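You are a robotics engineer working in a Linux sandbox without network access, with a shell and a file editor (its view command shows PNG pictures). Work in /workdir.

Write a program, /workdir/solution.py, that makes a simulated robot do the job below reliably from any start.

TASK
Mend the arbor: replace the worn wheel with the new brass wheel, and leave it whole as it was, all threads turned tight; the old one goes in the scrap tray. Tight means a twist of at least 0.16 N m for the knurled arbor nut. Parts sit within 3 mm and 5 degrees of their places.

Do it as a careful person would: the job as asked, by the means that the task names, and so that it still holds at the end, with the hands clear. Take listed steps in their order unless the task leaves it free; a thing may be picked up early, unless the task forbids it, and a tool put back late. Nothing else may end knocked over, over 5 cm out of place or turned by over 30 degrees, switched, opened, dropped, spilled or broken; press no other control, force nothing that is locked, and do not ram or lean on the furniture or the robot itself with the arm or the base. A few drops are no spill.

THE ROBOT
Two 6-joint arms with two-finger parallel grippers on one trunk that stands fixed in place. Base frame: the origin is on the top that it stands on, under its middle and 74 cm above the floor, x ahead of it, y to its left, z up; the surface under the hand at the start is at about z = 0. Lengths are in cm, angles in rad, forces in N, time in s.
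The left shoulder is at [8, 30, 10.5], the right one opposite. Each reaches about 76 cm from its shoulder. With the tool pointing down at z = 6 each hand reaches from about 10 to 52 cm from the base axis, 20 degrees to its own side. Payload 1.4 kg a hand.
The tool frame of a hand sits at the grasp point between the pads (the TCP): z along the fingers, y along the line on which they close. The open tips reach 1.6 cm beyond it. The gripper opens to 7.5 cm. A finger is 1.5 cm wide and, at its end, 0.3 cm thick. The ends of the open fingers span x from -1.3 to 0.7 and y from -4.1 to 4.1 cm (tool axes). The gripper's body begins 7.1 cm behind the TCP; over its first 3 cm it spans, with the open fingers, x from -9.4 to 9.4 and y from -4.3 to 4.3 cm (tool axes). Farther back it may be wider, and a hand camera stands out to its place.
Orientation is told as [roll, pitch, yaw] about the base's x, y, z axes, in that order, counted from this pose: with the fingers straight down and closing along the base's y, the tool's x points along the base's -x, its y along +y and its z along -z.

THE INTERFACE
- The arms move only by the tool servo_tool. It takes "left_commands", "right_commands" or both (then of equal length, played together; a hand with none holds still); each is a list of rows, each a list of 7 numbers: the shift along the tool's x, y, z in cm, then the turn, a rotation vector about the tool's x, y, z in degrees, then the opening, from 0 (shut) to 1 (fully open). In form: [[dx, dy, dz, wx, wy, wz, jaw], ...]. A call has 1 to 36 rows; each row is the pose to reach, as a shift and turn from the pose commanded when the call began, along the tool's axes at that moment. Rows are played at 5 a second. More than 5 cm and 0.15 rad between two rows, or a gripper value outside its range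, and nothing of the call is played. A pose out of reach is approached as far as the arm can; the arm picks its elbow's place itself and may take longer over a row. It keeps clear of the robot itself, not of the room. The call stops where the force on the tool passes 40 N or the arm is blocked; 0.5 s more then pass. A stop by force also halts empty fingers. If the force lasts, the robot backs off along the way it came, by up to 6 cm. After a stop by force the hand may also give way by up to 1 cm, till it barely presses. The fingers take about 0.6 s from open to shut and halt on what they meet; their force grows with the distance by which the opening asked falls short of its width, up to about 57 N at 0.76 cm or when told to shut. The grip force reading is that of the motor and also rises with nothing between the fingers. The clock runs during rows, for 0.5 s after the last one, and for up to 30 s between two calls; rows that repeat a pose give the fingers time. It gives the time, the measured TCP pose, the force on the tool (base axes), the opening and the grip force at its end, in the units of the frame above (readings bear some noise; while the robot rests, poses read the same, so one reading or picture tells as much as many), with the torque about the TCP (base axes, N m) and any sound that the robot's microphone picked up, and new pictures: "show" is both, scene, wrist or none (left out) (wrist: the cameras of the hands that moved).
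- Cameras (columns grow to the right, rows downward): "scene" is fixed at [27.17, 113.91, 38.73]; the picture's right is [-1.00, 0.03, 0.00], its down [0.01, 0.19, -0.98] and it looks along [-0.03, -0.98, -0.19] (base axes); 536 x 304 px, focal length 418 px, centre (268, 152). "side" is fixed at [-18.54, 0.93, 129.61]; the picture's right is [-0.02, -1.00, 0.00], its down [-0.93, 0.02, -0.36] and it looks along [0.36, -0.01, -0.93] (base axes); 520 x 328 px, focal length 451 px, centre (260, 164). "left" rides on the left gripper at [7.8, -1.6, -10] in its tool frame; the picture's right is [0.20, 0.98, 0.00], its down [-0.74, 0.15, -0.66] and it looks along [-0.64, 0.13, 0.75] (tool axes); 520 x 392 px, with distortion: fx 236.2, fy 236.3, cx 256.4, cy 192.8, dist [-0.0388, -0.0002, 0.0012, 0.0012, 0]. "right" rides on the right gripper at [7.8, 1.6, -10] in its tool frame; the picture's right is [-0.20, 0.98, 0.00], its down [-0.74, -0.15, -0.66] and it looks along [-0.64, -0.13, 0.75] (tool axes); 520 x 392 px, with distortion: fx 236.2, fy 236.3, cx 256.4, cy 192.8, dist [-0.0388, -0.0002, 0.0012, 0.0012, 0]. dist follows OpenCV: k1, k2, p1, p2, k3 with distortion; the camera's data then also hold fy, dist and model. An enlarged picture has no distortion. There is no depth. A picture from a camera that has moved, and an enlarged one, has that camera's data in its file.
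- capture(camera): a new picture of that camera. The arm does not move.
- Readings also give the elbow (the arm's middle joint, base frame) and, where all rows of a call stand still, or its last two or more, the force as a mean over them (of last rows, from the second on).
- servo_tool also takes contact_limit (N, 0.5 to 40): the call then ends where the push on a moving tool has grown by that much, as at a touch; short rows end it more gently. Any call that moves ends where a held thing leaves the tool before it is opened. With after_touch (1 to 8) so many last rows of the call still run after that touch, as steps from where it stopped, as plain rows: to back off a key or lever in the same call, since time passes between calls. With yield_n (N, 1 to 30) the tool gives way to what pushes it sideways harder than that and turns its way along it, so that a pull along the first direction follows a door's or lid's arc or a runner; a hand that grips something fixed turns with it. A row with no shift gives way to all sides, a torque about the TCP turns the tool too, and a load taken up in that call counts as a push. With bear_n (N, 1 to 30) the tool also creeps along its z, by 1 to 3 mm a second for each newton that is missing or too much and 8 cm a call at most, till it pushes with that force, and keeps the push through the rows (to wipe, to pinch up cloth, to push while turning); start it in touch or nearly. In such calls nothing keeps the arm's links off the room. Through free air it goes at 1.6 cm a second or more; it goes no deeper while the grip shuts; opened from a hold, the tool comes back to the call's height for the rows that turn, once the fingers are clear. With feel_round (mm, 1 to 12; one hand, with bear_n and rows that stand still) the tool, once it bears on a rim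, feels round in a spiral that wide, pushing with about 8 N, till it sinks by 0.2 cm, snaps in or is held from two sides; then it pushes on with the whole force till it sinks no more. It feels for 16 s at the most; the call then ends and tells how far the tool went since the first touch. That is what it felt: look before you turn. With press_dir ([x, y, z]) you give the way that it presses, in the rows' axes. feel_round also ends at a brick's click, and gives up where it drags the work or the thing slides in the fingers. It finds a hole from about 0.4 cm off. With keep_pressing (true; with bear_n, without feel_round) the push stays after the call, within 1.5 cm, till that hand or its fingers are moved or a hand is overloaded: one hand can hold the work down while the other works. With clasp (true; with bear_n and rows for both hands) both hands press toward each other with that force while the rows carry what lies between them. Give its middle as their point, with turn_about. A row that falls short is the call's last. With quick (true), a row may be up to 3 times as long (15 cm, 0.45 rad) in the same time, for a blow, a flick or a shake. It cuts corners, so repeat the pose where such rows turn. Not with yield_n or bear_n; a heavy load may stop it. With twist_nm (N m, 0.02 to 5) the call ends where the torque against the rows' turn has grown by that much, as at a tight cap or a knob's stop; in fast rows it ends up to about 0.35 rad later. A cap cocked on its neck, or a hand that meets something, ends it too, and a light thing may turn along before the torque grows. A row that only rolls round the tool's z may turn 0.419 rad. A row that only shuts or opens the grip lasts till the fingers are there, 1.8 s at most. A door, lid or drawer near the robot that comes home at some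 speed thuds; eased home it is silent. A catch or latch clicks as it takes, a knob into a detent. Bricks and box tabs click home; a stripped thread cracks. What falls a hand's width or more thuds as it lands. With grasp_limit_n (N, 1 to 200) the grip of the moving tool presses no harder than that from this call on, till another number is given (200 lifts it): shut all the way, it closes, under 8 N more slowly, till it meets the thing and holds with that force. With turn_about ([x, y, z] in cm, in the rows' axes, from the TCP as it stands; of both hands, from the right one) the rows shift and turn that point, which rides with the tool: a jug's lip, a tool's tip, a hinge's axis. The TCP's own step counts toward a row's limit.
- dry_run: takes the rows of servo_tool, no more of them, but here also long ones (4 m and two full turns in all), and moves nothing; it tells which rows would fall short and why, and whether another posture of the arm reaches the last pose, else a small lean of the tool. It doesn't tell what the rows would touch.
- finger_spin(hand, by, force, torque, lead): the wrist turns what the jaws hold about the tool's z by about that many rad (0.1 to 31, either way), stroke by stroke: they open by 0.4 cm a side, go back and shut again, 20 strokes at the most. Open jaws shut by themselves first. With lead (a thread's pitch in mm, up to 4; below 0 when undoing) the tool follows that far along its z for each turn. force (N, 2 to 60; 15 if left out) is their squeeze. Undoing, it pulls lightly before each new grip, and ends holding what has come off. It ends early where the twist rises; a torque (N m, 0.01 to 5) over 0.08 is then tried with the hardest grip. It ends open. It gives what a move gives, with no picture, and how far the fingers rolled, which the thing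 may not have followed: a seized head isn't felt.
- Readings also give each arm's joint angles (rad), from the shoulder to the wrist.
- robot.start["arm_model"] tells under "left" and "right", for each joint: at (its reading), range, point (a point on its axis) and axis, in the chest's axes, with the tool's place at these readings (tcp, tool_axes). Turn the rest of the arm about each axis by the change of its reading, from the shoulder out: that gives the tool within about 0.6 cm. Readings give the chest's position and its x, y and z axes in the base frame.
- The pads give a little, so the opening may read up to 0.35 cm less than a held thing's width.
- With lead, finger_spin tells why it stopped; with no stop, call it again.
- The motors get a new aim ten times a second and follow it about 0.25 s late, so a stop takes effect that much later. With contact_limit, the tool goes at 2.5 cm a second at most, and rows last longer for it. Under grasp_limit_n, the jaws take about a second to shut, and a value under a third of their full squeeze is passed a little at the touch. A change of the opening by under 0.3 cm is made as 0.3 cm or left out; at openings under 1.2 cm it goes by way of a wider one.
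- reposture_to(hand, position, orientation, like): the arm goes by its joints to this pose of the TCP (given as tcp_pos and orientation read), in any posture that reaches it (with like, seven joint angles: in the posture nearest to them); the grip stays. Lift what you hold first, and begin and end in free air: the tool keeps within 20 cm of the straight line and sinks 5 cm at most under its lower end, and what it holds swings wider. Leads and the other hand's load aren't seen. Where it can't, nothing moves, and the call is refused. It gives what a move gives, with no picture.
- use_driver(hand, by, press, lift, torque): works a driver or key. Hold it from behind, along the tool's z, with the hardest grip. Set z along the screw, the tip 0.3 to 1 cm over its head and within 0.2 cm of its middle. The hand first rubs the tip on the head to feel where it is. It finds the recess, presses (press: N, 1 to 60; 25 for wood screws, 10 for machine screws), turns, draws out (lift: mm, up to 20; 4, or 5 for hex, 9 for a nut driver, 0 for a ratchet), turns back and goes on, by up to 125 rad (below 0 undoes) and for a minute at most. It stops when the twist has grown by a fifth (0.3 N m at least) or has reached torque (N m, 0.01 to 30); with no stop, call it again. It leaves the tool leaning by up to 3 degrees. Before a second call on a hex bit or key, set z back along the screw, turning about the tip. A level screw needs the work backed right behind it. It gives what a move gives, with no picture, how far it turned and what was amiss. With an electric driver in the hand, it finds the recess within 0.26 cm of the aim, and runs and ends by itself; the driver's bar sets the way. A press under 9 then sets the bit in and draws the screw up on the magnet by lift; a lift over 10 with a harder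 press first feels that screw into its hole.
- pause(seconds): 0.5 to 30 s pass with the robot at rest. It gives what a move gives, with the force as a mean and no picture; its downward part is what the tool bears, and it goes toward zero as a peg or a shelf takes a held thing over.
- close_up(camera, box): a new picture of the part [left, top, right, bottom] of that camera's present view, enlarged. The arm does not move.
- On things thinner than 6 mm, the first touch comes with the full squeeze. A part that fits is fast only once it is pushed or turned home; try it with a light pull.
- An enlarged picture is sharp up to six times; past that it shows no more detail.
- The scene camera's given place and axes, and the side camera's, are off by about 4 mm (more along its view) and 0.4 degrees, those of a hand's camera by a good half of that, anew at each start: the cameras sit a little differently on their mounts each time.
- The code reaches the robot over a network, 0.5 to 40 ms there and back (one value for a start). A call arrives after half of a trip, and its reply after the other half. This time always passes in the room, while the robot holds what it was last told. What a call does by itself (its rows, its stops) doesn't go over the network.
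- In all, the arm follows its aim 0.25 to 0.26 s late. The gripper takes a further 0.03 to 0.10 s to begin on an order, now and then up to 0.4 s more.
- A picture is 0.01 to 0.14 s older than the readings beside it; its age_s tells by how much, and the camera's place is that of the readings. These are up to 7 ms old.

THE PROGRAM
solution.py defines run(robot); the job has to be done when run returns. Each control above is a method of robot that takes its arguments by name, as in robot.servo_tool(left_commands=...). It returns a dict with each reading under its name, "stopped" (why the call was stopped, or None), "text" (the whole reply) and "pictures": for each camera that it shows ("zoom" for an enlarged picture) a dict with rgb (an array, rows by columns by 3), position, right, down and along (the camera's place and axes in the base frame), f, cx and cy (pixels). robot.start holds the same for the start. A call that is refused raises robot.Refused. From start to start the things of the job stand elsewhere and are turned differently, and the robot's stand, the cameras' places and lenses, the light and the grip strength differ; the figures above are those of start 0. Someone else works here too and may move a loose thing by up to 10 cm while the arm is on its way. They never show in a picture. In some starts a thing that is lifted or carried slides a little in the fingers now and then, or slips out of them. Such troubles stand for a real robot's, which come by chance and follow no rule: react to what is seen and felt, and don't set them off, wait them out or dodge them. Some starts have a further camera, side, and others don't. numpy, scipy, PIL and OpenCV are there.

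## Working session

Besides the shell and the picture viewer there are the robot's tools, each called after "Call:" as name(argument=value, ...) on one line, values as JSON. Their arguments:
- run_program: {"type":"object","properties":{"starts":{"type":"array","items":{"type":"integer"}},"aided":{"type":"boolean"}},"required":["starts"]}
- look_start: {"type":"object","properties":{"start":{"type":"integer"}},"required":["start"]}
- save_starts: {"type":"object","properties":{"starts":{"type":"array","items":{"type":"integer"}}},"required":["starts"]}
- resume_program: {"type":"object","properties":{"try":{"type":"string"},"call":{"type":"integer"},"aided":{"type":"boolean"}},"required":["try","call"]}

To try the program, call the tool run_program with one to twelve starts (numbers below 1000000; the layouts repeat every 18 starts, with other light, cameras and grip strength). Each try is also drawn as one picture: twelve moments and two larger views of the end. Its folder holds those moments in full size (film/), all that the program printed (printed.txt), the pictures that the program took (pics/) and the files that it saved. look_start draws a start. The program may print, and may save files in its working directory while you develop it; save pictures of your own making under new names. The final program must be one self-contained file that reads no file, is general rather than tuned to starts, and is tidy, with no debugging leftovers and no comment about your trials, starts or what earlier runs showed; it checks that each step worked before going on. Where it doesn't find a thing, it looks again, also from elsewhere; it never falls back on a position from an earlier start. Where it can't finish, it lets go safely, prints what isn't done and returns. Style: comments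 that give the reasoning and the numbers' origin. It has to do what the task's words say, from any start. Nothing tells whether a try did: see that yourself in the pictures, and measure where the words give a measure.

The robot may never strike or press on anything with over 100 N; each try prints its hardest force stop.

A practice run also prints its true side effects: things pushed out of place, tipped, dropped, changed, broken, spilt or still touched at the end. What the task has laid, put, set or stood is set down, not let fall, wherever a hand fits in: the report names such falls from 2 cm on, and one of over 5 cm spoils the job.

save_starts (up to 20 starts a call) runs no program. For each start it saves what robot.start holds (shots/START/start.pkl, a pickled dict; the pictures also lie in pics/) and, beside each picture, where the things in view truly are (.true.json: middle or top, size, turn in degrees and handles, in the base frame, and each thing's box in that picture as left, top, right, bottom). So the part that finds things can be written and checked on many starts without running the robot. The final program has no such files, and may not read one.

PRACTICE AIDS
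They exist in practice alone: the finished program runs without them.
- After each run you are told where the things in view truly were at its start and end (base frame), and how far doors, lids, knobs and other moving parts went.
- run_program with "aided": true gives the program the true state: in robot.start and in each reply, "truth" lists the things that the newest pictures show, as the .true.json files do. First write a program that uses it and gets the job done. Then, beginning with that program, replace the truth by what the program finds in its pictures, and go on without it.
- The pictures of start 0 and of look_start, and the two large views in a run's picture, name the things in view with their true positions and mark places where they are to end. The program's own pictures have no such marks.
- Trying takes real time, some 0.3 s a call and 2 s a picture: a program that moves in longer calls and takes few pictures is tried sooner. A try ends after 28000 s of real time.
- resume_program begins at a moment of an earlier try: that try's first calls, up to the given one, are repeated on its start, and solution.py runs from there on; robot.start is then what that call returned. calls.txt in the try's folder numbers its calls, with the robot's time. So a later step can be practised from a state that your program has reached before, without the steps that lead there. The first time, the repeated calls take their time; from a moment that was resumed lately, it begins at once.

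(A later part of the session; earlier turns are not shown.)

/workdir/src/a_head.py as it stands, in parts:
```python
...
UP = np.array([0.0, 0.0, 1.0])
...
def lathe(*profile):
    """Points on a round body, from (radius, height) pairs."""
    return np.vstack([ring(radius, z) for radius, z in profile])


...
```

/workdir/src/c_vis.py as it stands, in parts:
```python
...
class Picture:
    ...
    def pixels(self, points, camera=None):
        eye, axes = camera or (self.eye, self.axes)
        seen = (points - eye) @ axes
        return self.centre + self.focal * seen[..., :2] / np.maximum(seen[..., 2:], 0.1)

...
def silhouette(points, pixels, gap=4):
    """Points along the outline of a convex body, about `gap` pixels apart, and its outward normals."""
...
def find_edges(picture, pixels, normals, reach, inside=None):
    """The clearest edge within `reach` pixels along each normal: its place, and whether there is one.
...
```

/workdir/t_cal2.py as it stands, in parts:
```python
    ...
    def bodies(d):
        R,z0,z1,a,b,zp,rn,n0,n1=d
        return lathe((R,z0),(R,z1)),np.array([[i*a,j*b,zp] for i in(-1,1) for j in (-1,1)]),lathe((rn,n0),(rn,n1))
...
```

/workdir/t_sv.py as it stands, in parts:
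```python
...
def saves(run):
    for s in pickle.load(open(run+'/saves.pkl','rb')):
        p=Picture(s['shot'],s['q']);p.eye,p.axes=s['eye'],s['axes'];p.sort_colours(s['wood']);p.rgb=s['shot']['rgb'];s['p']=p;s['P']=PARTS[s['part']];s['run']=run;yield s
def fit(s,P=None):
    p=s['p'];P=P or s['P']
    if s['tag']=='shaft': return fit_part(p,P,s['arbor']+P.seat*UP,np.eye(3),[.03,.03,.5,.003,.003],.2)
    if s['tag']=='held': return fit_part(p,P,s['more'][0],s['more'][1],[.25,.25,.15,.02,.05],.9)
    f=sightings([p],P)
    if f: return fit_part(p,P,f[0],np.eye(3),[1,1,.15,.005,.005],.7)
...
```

View /workdir/view/m.png

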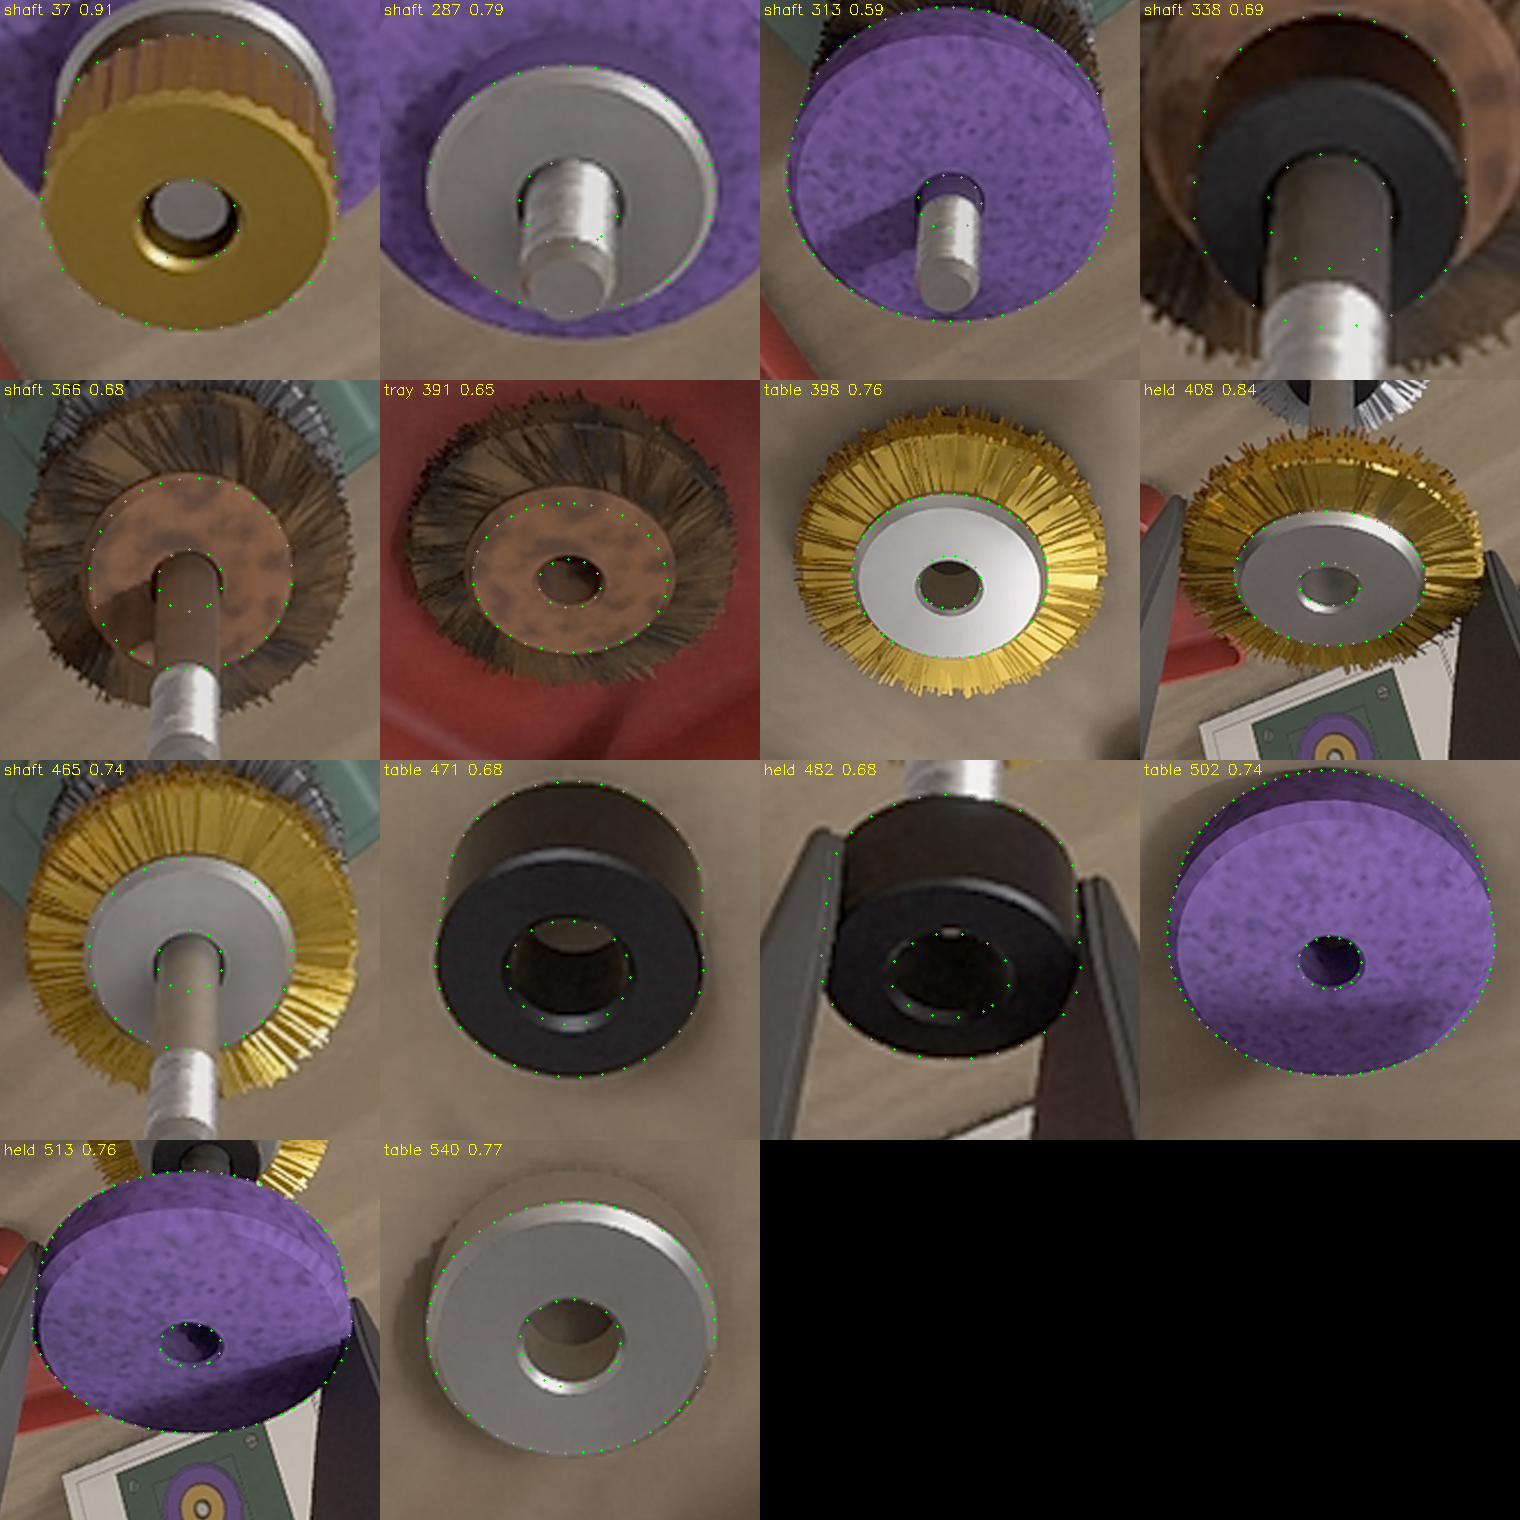

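```bash
cd /workdir && cat > t_dim.py <<'EOF'
from t_sv import *
from collections import defaultdict
R=defaultdict(list)
for run in sys.argv[1:]:
  for s in saves(run):
    if s['tag']!='shaft':continue
    p,P=s['p'],s['P'];r=fit(s)
    if abs(r[0][2]-P.seat)>.25 or r[2]<.45:continue
    B=P.bodies[0];two=len(B)>72;d=np.array([B[0,0],B[0,2]]+[B[-1,2]]*two);c=s['arbor']+P.seat*UP
    body=lambda d:c+lathe(*[(d[0],z) for z in d[1:]])
    for reach in (4,2):
        I,n=silhouette(np.eye(len(B)),p.pixels(body(d)),2);e,ok=find_edges(p,p.pixels(I@body(d)),n,reach)
        d=least_squares(lambda d:((p.pixels(I@body(d))-e)*n).sum(1)[ok],d,loss='cauchy',f_scale=.5).x
    R[P.name].append(d)
for k,v in R.items():print(k,len(v),np.median(v,0).round(3).tolist(),np.std(v,0).round(3).tolist())
EOF
python3 t_dim.py runs/014_start0 runs/013_start0; grep -E 'fly<height' runs/014_start0/trace.txt | tr -s ' ' | cut -c1-120
```

```text
nut 2 [1.603, 0.663, 1.671] [0.002, 0.002, 0.005]
flange 2 [1.634, 0.775] [0.001, 0.003]
stripping disc 3 [2.843, 0.182, 1.1] [0.009, 0.03, 0.017]
spacer 3 [1.205, -0.024, 1.111] [0.003, 0.033, 0.032]
worn wheel 1 [1.769, 0.978] [0.0, 0.0]
brass wheel 1 [1.768, 0.991] [0.0, 0.0]
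34 40.1 fly<height_on_shaft<get g[26.02 5.36 17.53] cmd-g[-0.01 -0.38 -0.85] lag[ 13 17 13 -16 14 15] F[1. 1.1 3.2] T-0.
155 340.2 fly<height_on_shaft<get g[25.88 5.12 17.4 ] cmd-g[ 0.75 -0.29 -0.03] lag[ -8 12 -14 -14 14 21] F[-3.7 3.5 -3. 
284 629.3 fly<height_on_shaft<get g[26.13 5.47 17.42] cmd-g[ 0.07 -0.25 -0.04] lag[ 5 19 -22 13 6 13] F[-2.8 4.2 -3.9] T
310 666.5 fly<height_on_shaft<get g[25.91 5.67 17.19] cmd-g[ 0.06 -0.22 0.42] lag[ 3 -14 -1 -12 2 9] F[ 3. -3.5 2.6] T-0
335 704.3 fly<height_on_shaft<get g[26.05 5.33 17.26] cmd-g[-0.2 -0.39 0.11] lag[ 13 13 -21 13 2 7] F[-2.4 3.1 -2.9] T0.
363 748.0 fly<height_on_shaft<get g[25.95 5.08 17.33] cmd-g[ 0.69 -0.25 0.04] lag[ -8 12 -17 -9 11 15] F[-3.5 3.3 -3.7] 
462 878.3 fly<height_on_shaft<mount g[25.89 5.19 17.31] cmd-g[ 0.21 -0.03 0.07] lag[ 1 17 -24 17 14 10] F[-2.8 3.5 -2.9]
493 921.2 fly<height_on_shaft<mount g[26.03 5.11 17.15] cmd-g[-0.14 0.29 0.46] lag[ 0 -38 27 -19 6 10] F[ 3.7 -4.6 2. ] 
531 969.1 fly<height_on_shaft<mount g[25.89 5.23 17.45] cmd-g[ 0.15 -0.07 0.12] lag[ -4 14 -22 15 2 19] F[-2.8 4.5 -2.6]
```

```bash
cd /workdir && ls && wc -l src/* && cat build.sh && cat src/a_head.py src/b_arm.py
```

```text
__pycache__
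ba1.py
build.sh
fit1.py
lib1.py
lib2.py
m.sh
mont.py
old
pics
runs
shots
showlog.py
solution.py
src
start0
t_cal.py
t_cal2.py
t_col.py
t_dim.py
t_fin.py
t_id.py
t_sv.py
tools_list.py
tools_sum.py
view
vis1.py
   94 src/a_head.py
  217 src/b_arm.py
  186 src/c_vis.py
  253 src/d_scene.py
  378 src/e_job.py
   30 src/x1.py
   18 src/x2.py
   47 src/z_dev.py
 1223 total
#!/bin/bash
cd /workdir; cat src/[a-e]_*.py src/z_dev.py > solution.py; echo "MAXMISHAP=${1:-2}" >> solution.py; python3 -m py_compile solution.py
"""Mend the arbor: swap its worn wheel for the brass wheel, with the left arm and its camera.

1. Look round, find the arbor, and calibrate arm and camera on it.
2. Undo the nut; lay nut, flange, disc and spacer on bare table; lay the worn wheel in the tray.
3. Slide on brass wheel, spacer, disc and flange; run the nut down and turn it tight.

Lengths are in cm and forces in N; angles are in rad, but spin, pitch and lean are in degrees.
"""
import copy
from collections import namedtuple

import cv2
import numpy as np
from scipy import ndimage
from scipy.optimize import least_squares
from scipy.spatial.transform import Rotation

UP = np.array([0.0, 0.0, 1.0])
DOWN = np.diag([-1.0, 1.0, -1.0])  # the tool's axes at orientation [0, 0, 0]


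class Mishap(Exception):
    """A step went wrong in a way that a fresh look and another attempt may mend."""


class GiveUp(Exception):
    """The job cannot be finished."""


def turn(vector):
    """The matrix of a rotation vector."""
    return cv2.Rodrigues(np.asarray(vector, float))[0]


def turn_vector(matrix):
    return Rotation.from_matrix(matrix).as_rotvec()


def length(vectors):
    return np.linalg.norm(vectors, axis=-1)


def ring(radius, z, count=72):
    """Points on a level circle about the z axis."""
    angle = np.arange(count) * 2 * np.pi / count
    return np.c_[radius * np.cos(angle), radius * np.sin(angle), np.full(count, z)]


def lathe(*profile):
    """Points on a round body, from (radius, height) pairs."""
    return np.vstack([ring(radius, z) for radius, z in profile])


# ---------------------------------------------------------------- the things of the job

# All sizes are those of the parts themselves; where anything lies is found by looking.
# seat: height of the underside on the assembled arbor. hold: height of the pinch above the
# underside, which leaves the fingertips a millimetre clear. pattern: the colours at given radii
# of the top face. bodies: shapes whose outlines show as edges (rim, hub, bore).
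Part = namedtuple("Part", "name radius height seat hold pattern bodies")
NUT = Part("nut", 1.6, 1.7, 12.96, 1.2, [(1.1, "yellow")],
           [lathe((1.61, 0.69), (1.61, 1.7)), ring(0.55, 1.75)])
FLANGE = Part("flange", 1.6, 0.9, 12.04, 0.8, [(1.1, "steel")],
              [ring(1.6, 0.78), ring(0.56, 0.9)])
DISC = Part("stripping disc", 2.8, 1.3, 10.72, 0.85, [(1.2, "purple"), (2.3, "purple")],
            [lathe((2.84, 0.15), (2.84, 1.11)), ring(0.55, 1.3)])
SPACER = Part("spacer", 1.2, 1.2, 9.5, 0.85, [(0.9, "dark")],
              [lathe((1.2, 0.05), (1.2, 1.15)), ring(0.55, 1.2)])
WORN = Part("worn wheel", 2.8, 1.2, 8.3, 0.85, [(1.1, "rust"), (2.3, "dark")],
            [ring(1.7, 1.2), ring(0.55, 1.2)])
BRASS = Part("brass wheel", 2.8, 1.2, 8.3, 0.85, [(1.1, "steel"), (2.3, "yellow")],
             [ring(1.7, 1.2), ring(0.55, 1.2)])
SHAFT_TOP = 14.3
THREAD_PITCH = 0.15
THREAD_LENGTH = 0.92  # the nut's way from tight to free; above that it rests on a plain pilot
PLATE = np.array([[x, y, 0.61] for x in (-4, 4) for y in (-5.5, 5.5)])  # top of the green foot
TRAY = np.array([[x, y, z] for x in (-6, 6) for y in (-5, 5) for z in (0, 2.8)])
TRAY_FLOOR = 0.4


def fingertip(opening, side):
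    """The corners of a finger's last 2 cm, in the tool's frame."""
    corners = [(0.7, 0, 1.6), (0.7, 0.27, 1.6), (-0.5, 0, 1.6), (0.7, 0, -0.4), (0.7, 0.65, -0.4), (-2, 0, -0.4)]
    return (corners + np.array([0, opening / 2, 0])) * [1, side, 1]


def hand_points(opening):
    """Points on fingers, gripper body and camera that could meet something, in the tool's frame."""
    half = [*fingertip(opening, 1), (0.7, opening / 2 + 2.6, -5.6), (-6, opening / 2 + 1, -5.6),
            (-9.4, 2, -7.1), (-7.5, 4.3, -7.1), (-3, 4.3, -7.1), (2, 4.3, -7.1), (6, 3.5, -8), (9.4, 3.5, -8),
            (9.4, 0, -8)]
    return np.vstack([half, np.multiply(half, [1, -1, 1])])


# ---------------------------------------------------------------- the arm

JOINTS = [0, 1, 3, 4, 5, 6]  # the readings list seven joints, of which the third is fixed
# Friction holds each joint this far behind its command (half of the measured hysteresis).
DRAG = np.array([6, 18, 17, 12, 10, 9]) * 1e-3
FULL_OPENING = 7.5
GRIP_DEPTH = 1.0  # parts are pinched this far beyond the TCP, 0.6 short of the fingertips


class Chain:
    """Kinematics of the left arm, from the robot's own description of it."""

    def __init__(self, start):
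        model, chest = start["arm_model"]["left"], np.array(start["chest position"])
        self.zero = np.array(model["at"])[JOINTS]
        self.low, self.high = np.array(model["range"])[JOINTS].T
        self.points = np.array(model["point"])[JOINTS] + chest
        self.axes = np.array(model["axis"], float)[JOINTS]
        self.axes /= length(self.axes)[:, None]
        self.tcp = np.array(model["tcp"]) + chest
        self.tool = Rotation.from_matrix(np.array(model["tool_axes"]).T).as_matrix()

    def corrected(self, offsets, tilt, rise):
        """This chain with errors in the joints' zeros, on a stand that is tilted and raised."""
        new, lean = copy.copy(self), turn([*tilt, 0])
        new.zero = self.zero - offsets
        new.points, new.tcp = self.points @ lean.T + rise * UP, lean @ self.tcp + rise * UP
        new.axes, new.tool = self.axes @ lean.T, lean @ self.tool
        return new

    def walk(self, q):
        """The TCP, the tool's axes, and each joint's point and axis at the joint angles q."""
        spun, shift, points, axes = np.eye(3), np.zeros(3), [], []
        for point, axis, angle in zip(self.points, self.axes, q - self.zero):
            points.append(spun @ point + shift)
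            axes.append(spun @ axis)
            spun = spun @ turn(axis * angle)
            shift = points[-1] - spun @ point
        return spun @ self.tcp + shift, spun @ self.tool, np.array(points), np.array(axes)

    def pose(self, q):
        return self.walk(q)[:2]

    def solve(self, tcp, tool, seed):
        """Joint angles for a pose, or None where it leaves no room to overcome the drag."""
        q = np.array(seed, float)
        for _ in range(40):
            now, axes_now, points, axes = self.walk(q)
            error = np.r_[tcp - now, 20 * turn_vector(tool @ axes_now.T)]  # a 20 cm hand
            if np.abs(error).max() < 2e-3:
                return q if np.all((q > self.low + DRAG + 0.012) & (q < self.high - DRAG - 0.012)) else None
            slope = np.vstack([np.cross(axes, now - points).T, 20 * axes.T])
            step = np.linalg.solve(slope.T @ slope + 0.05 * np.eye(6), slope.T @ error)
            q += step * min(1, 0.4 / np.abs(step).max())
        return None

    def bearing(self, point):
        """The direction from the arm's foot to a point."""
        away = point - self.points[0]
        return np.arctan2(away[1], away[0])

    def reach(self, point, spin, pitch, lean=0):
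        """Joint angles that bring the grip to a point, or None.

        The fingers are pitched from the vertical, away from the arm's foot at spin 0; spin swings
        that about the vertical, so a held part stays level. Lean tips all of it farther outward.
        """
        bearing = self.bearing(point)
        spin, pitch, lean = np.radians([spin, pitch, lean])
        tool = turn(bearing * UP) @ turn([0, -lean, 0]) @ turn(spin * UP) @ turn([0, -pitch, 0]) @ DOWN
        seed = self.zero + [-bearing, 0, 0, 0, 0, spin]
        return self.solve(point - GRIP_DEPTH * tool[:, 2], tool, seed)

    def reach_leaning(self, point, spin, pitch):
        """As reach, with the least lean that will do: high up the wrist cannot point straight down."""
        for lean in range(0, 60, 4):
            q = self.reach(point, spin, pitch, lean)
            if q is not None:
                return q
        return None


class Arm:
    """Moves the left arm along paths of joint angles.

    servo_tool takes steps from the commanded pose, which no reading tells, so the commanded joint
    angles are kept in `aim`. `q` holds the measured ones, and `chain` says where these truly are.
    """

    def __init__(self, robot):
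        self.robot = robot
        self.nominal = self.chain = Chain(robot.start)
        self.read(robot.start)
        self.aim, self.opening = self.q, FULL_OPENING

    def read(self, reply):
        self.q = np.array(reply["left_joint angles"])[JOINTS]
        self.width = reply["left_grip_width"]
        self.force = np.array(reply["left_wrist_force"])
        self.twist = reply["left_ft_torque"][2]

    def grip_point(self):
        tcp, tool = self.chain.pose(self.q)
        return tcp + GRIP_DEPTH * tool[:, 2]

    def attitude(self):
        """The hand's present spin and pitch."""
        tool = self.chain.pose(self.q)[1]
        closing = turn(-self.chain.bearing(self.grip_point()) * UP) @ tool[:, 1]
        return np.degrees([np.arctan2(-closing[0], closing[1]), np.arcsin(-tool[2, 0])])

    def rows(self, path):
        tcp, tool = self.nominal.pose(self.aim)
        jaw = min(1.0, self.opening / FULL_OPENING)
        return [np.r_[tool.T @ (at - tcp), np.degrees(turn_vector(tool.T @ axes)), jaw].tolist()
                for at, axes in map(self.nominal.pose, path)]

    def divide(self, path):
        """The path from the present aim on, in steps within a row's 5 cm and 0.15 rad."""
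        steps = [self.aim]
        for goal in path:
            count = 1
            while True:
                part = np.linspace(steps[-1], goal, count + 1)
                poses = [self.nominal.pose(q) for q in part]
                size = max(max(length(a[0] - b[0]) / 3.5, length(turn_vector(a[1].T @ b[1])) / 0.145)
                           for a, b in zip(poses, poses[1:]))
                if size <= 1:
                    break
                count = int(np.ceil(count * size))
            steps.extend(part[1:])
        return steps[1:]

    def play(self, path, **options):
        """Command these joint angles one after the other; a Mishap if the robot cuts that short."""
        steps = self.divide(path)
        for first in range(0, len(steps), 36):
            part = steps[first:first + 36]
            reply = self.robot.servo_tool(left_commands=self.rows(part), **options)
            self.read(reply)
            self.aim = part[-1]
            if reply["stopped"] or "out of reach" in reply["text"]:
                self.aim = self.q
                raise Mishap(reply["stopped"] or "a pose was out of reach")

    def forget_aim(self):
        """After a stop the commanded pose is known only to within the drag: name it anew."""
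        tcp, tool = self.nominal.pose(self.q)
        aim = self.q
        self.read(self.robot.reposture_to(
            hand="left", position=tcp.tolist(), like=np.insert(aim, 2, 0).tolist(),
            orientation=Rotation.from_matrix(tool @ DOWN).as_euler("xyz").tolist()))
        self.aim = aim

    def allows(self, path):
        """Whether the robot would follow this path without meeting itself."""
        return "every row is in reach" in self.robot.dry_run(left_commands=self.rows(path))["text"]

    def glide(self, path, **options):
        """Follow a path to a millimetre or two, each joint commanded ahead by its drag."""
        path = np.array([self.q, *path])
        way = np.clip(np.diff(path, axis=0) / 3e-4, -1, 1)
        aims = list(path + DRAG * np.vstack([way[:1], way]))
        self.play(aims + aims[-1:], **options)

    def line(self, goal, step=0.6):
        """Glide straight to the pose of these joint angles, `step` cm a row."""
        if goal is None:
            raise Mishap("a pose is beyond the arm's joints")
        (start, axes), (end, end_axes) = self.chain.pose(self.q), self.chain.pose(goal)
        swing = turn_vector(end_axes @ axes.T)
        count = int(max(2, np.ceil(length(end - start) / step), np.ceil(length(swing) / 0.1)))
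        path = []
        for share in np.arange(1, count + 1) / count:
            near = self.q + share * (goal - self.q)
            q = self.chain.solve(start + share * (end - start), turn(share * swing) @ axes, near)
            path.append(near if q is None else q)
        self.glide(path)

    def settle(self, goal, within=0.07, nudges=3):
        """Nudge the joints that stuck short of their goal or slid past it."""
        for _ in range(nudges):
            if length(self.chain.pose(goal)[0] - self.chain.pose(self.q)[0]) < within:
                return
            error, lead = goal - self.q, self.aim - self.q
            pulling = lead * np.sign(error) > 0.6 * DRAG
            aim = np.where(pulling, self.aim + 0.9 * error, goal + 0.85 * DRAG * np.sign(error))
            aim = np.where(np.abs(error) > 1.2e-3, aim, self.q + 0.8 * lead)
            self.play([(self.aim + aim) / 2, aim, aim])

    def shift(self, step, settle=False):
        """A short, fine move from where the hand is, at spin 0.

        The first joint has 2 mm of backlash at the hand, so the wrist's roll makes the sideways
        part instead: the grip is only 4.4 cm off its axis.
        """
        points, axes = self.chain.walk(self.q)[2:]
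        grip = self.grip_point()
        q = self.q.copy()
        q[5] += (step @ axes[1]) / (np.cross(axes[5], grip - points[5]) @ axes[1])
        tool = self.chain.pose(q)[1]
        goal = self.chain.solve(grip + step - GRIP_DEPTH * tool[:, 2], tool, q)
        self.line(goal, step=0.15)
        if settle:
            self.settle(goal, within=0.06, nudges=2)

    def open(self, width):
        """Take the strain off the joints, so that the hand does not spring, and open the fingers."""
        self.play([self.q])
        self.opening = min(width, FULL_OPENING)
        self.play([self.aim])

    def close(self, force):
        self.opening = 0
        self.play([self.aim], grasp_limit_n=force)
```

```bash
cd /workdir && cat src/c_vis.py
```

```text
# ---------------------------------------------------------------- pictures

class Picture:
    """An enlarged (and so undistorted) picture of the hand camera, with the arm's angles.

    Colours are logarithms of channel ratios, which hardly change with exposure or shade; the 12
    keeps the grain of dark pixels from passing for colour.
    """

    def __init__(self, shot, q):
        self.q, self.focal = q, shot["f"]
        self.centre = np.array([shot["cx"], shot["cy"]]) - 0.5
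        self.log = np.log(cv2.GaussianBlur(shot["rgb"].astype(np.float32), (0, 0), 0.7) + 12)
        self.red = self.log[..., 0] - self.log[..., 1]
        self.blue = self.log[..., 2] - self.log[..., 1]
        self.light = self.log.mean(2)
        self.eye = self.axes = self.masks = None

    def sort_colours(self, wood):
        """Name the colours by how they differ from the table's, which cancels the camera's cast.

        Each limit lies about halfway between the table and the material.
        """
        red, blue = self.red - wood[0], self.blue - wood[1]
        wooden = (np.abs(red) < 0.065) & (np.abs(blue) < 0.1)
        light = self.light - np.percentile(self.light[wooden] if wooden.any() else self.light, 60)
        dark, neutral = light < -0.6, (blue > 0.09) & (blue < 0.45) & (red > -0.25) & (red < -0.04)
        self.masks = {
            "wood": wooden & ~dark, "dark": dark, "steel": neutral & ~dark, "finger": dark | neutral & (light < -0.15),
            "purple": (blue > 0.45) & (red > -0.05), "green": (red < -0.22) & (blue < 0.45), "yellow": blue < -0.25,
            "red": (red > 0.45) & (blue > -0.1), "rust": (red > 0.1) & (blue < 0.05) & (blue > -0.25)}
        self.masks["ground"] = self.masks["wood"] | self.masks["red"] | self.masks["green"]

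    def shows(self, colour, points):
        """For each point, 1 where the picture has that colour in its direction."""
        return sample(self.masks[colour], self.pixels(points), 0)

    def pixels(self, points, camera=None):
        eye, axes = camera or (self.eye, self.axes)
        seen = (points - eye) @ axes
        return self.centre + self.focal * seen[..., :2] / np.maximum(seen[..., 2:], 0.1)

    def on_level(self, pixels, z):
        """Where the rays through these pixels meet the level plane at height z."""
        rays = np.insert((pixels - self.centre) / self.focal, 2, 1, axis=-1) @ self.axes.T
        return self.eye + rays * (z - self.eye[2]) / np.minimum(rays[..., 2:], -1e-3)


def sample(image, pixels, outside=np.nan):
    return ndimage.map_coordinates(image.astype(np.float32), [pixels[..., 1], pixels[..., 0]], order=1, cval=outside)


def silhouette(points, pixels, gap=4):
    """Points along the outline of a convex body, about `gap` pixels apart, and its outward normals."""
    hull = cv2.convexHull(pixels.astype(np.float32), returnPoints=False).ravel()
    first, second = hull, np.roll(hull, -1)
    sides = pixels[second] - pixels[first]
    walked = np.r_[0, np.cumsum(length(sides))]
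    stops = np.arange(0, walked[-1], max(gap, walked[-1] / 150))
    side = np.searchsorted(walked, stops, "right") - 1
    share = ((stops - walked[side]) / length(sides[side]))[:, None]
    normals = sides[side, ::-1] * [1, -1] / length(sides[side])[:, None]
    return points[first[side]] * (1 - share) + points[second[side]] * share, normals


def find_edges(picture, pixels, normals, reach, inside=None):
    """The clearest edge within `reach` pixels along each normal: its place, and whether there is one.

    With the mask `inside`, only edges count that lead out of that mask.
    """
    steps = np.arange(-reach - 3, reach + 3.1, 0.5)
    line = pixels[:, None] + normals[:, None] * steps[:, None]
    values = np.exp([sample(picture.log[..., channel], line) for channel in range(3)])
    slope = np.nan_to_num(np.linalg.norm(ndimage.gaussian_filter1d(values, 1.5, axis=2, order=1), axis=0))
    valid = (slope >= np.roll(slope, 1, 1)) & (slope > np.roll(slope, -1, 1)) & (np.abs(steps) <= reach)
    valid &= (np.roll(slope, 1, 1) > 0) & (np.roll(slope, -1, 1) > 0) & (slope > 0.7)
    if inside is not None:
        within = sample(inside, line)
        valid &= (np.roll(within, 6, 1) > 0.5) & (np.roll(within, -6, 1) < 0.5)
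    best = np.argmax(valid * slope / (1 + (steps / reach) ** 2), 1).clip(1, len(steps) - 2)
    each = np.arange(len(best))
    before, peak, after = (slope[each, best + k] for k in (-1, 0, 1))
    offset = steps[best] + 0.25 * (before - after) / np.minimum(before - 2 * peak + after, -1e-9)
    return pixels + normals * offset[:, None], valid[each, best]


# What to look for in a picture: the outline of the convex hull of `body`, round the mask `inside`.
Outline = namedtuple("Outline", "picture body inside")


def fit_outlines(outlines, cameras, guess, doubt, reaches, start=None):
    """Adjust numbers till the outlines lie on edges; also the share of each outline that does.

    cameras(numbers) gives the camera's place and axes in each body's own frame. The numbers are
    held to `guess` within about `doubt`. Each round looks for edges within the next of `reaches`.
    """
    numbers = np.array(guess if start is None else start, float)
    for reach in reaches:
        traces = []
        for (picture, body, inside), camera in zip(outlines, cameras(numbers)):
            points, normals = silhouette(body, picture.pixels(body, camera))
            edges, found = find_edges(picture, picture.pixels(points, camera), normals, reach, inside)
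            traces.append((picture, points[found], normals[found], edges[found], len(found)))

        def gaps(x):
            return [((picture.pixels(points, camera) - edges) * normals).sum(1)
                    for (picture, points, normals, edges, _), camera in zip(traces, cameras(x))]

        def misfit(x):
            # Stray edges count little, and neighbours share their error, hence the low weight.
            gap = np.concatenate(gaps(x)) / (0.3 * reach)
            return np.r_[0.7 * np.sign(gap) * np.sqrt(np.log1p(gap ** 2)), (x - guess) / doubt]

        numbers = least_squares(misfit, numbers, x_scale=doubt, max_nfev=12, ftol=1e-3).x
    return numbers, np.array([np.sum(np.abs(gap) < 1.2) / trace[-1] for gap, trace in zip(gaps(numbers), traces)])


def best_shift(picture, bodies, camera, reach):
    """The shift in pixels, up to `reach`, that lays the bodies' outlines on the most edges."""
    slopes = [cv2.Sobel(picture.log, -1, *order, scale=1 / 8) for order in ((1, 0), (0, 1))]
    shifts = np.mgrid[-reach:reach + 1, -reach:reach + 1].reshape(2, -1).T
    score = -0.05 * length(shifts) / reach
    for body in bodies:
        points, normals = silhouette(body, picture.pixels(body, camera))
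        pixels = np.rint(picture.pixels(points, camera)).astype(int) + shifts[:, None]
        column, row = np.moveaxis(pixels.clip(0, np.array(picture.light.shape[::-1]) - 1), 2, 0)
        right, down = slopes[0][row, column], slopes[1][row, column]
        across = length(right * normals[:, :1] + down * normals[:, 1:])
        along = length(right * normals[:, 1:] - down * normals[:, :1])
        score = score + ((across - along) / (across + along + 0.03)).mean(1)
    return shifts[np.argmax(score)]


def fit_part(picture, part, place, axes, doubt, play):
    """Measure a part that is within `play` cm of a place (the middle of its underside).

    Returns its place, its axis, and the share of its outlines that lie on edges. `doubt` says how
    far x, y, z and the tilts about the first two of `axes` may be off.
    """
    def cameras(x):
        tilted = axes @ turn([x[3], x[4], 0])
        return [(tilted.T @ (picture.eye - x[:3]), tilted.T @ picture.axes)] * len(part.bodies)

    guess, top = np.r_[place, 0, 0], place + part.height * axes[:, 2]
    reach = int(play * picture.focal / length(top - picture.eye))
    shift = best_shift(picture, part.bodies, cameras(guess)[0], reach)
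    start = guess + np.r_[picture.on_level(picture.pixels(top) + shift, top[2]) - top, 0, 0]
    outlines = [Outline(picture, body, None) for body in part.bodies]
    x, shares = fit_outlines(outlines, cameras, guess, np.array(doubt), (5, 3, 2), start)
    return x[:3], axes @ turn([x[3], x[4], 0]) @ UP, shares.mean()


def likeness(picture, part, place):
    """How well the colours at a place match the part's top face, from 0 to 1."""
    return min(picture.shows(colour, place + ring(radius, part.height)).mean() for radius, colour in part.pattern)


CELL = 0.25
# The table as far as the left arm reaches, as a grid of points.
TABLE = np.insert(np.moveaxis(np.mgrid[-10:65:CELL, -35:65:CELL], 0, 2), 2, 0, axis=2)


def ring_shares(picture, colour, radius, z):
    """For each point of the table, the share of a ring above it that shows this colour."""
    half = int(radius / CELL) + 1
    kernel = np.abs(np.hypot(*np.mgrid[-half:half + 1, -half:half + 1]) - radius / CELL) < 0.6
    return cv2.filter2D(picture.shows(colour, TABLE + z * UP), -1, kernel / kernel.sum())


def peaks(score, least):
    """The points of the table where a score peaks above `least`, best first."""
    score = ndimage.gaussian_filter(score, 1)
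    found = (score == ndimage.maximum_filter(score, int(4 / CELL))) & (score > least)
    return list(TABLE[found][np.argsort(-score[found])])


def sightings(pictures, part):
    """Places where something lies that has the part's size and colours, with ground round it."""
    scores = []
    for picture in pictures:
        shares = [ring_shares(picture, colour, radius, part.height) for radius, colour in part.pattern]
        around = ring_shares(picture, "ground", part.radius + 0.9, part.height)
        scores.append(np.prod(shares, 0) * np.sqrt(around.clip(0)))
    return peaks(np.max(scores, 0), 0.5)
```

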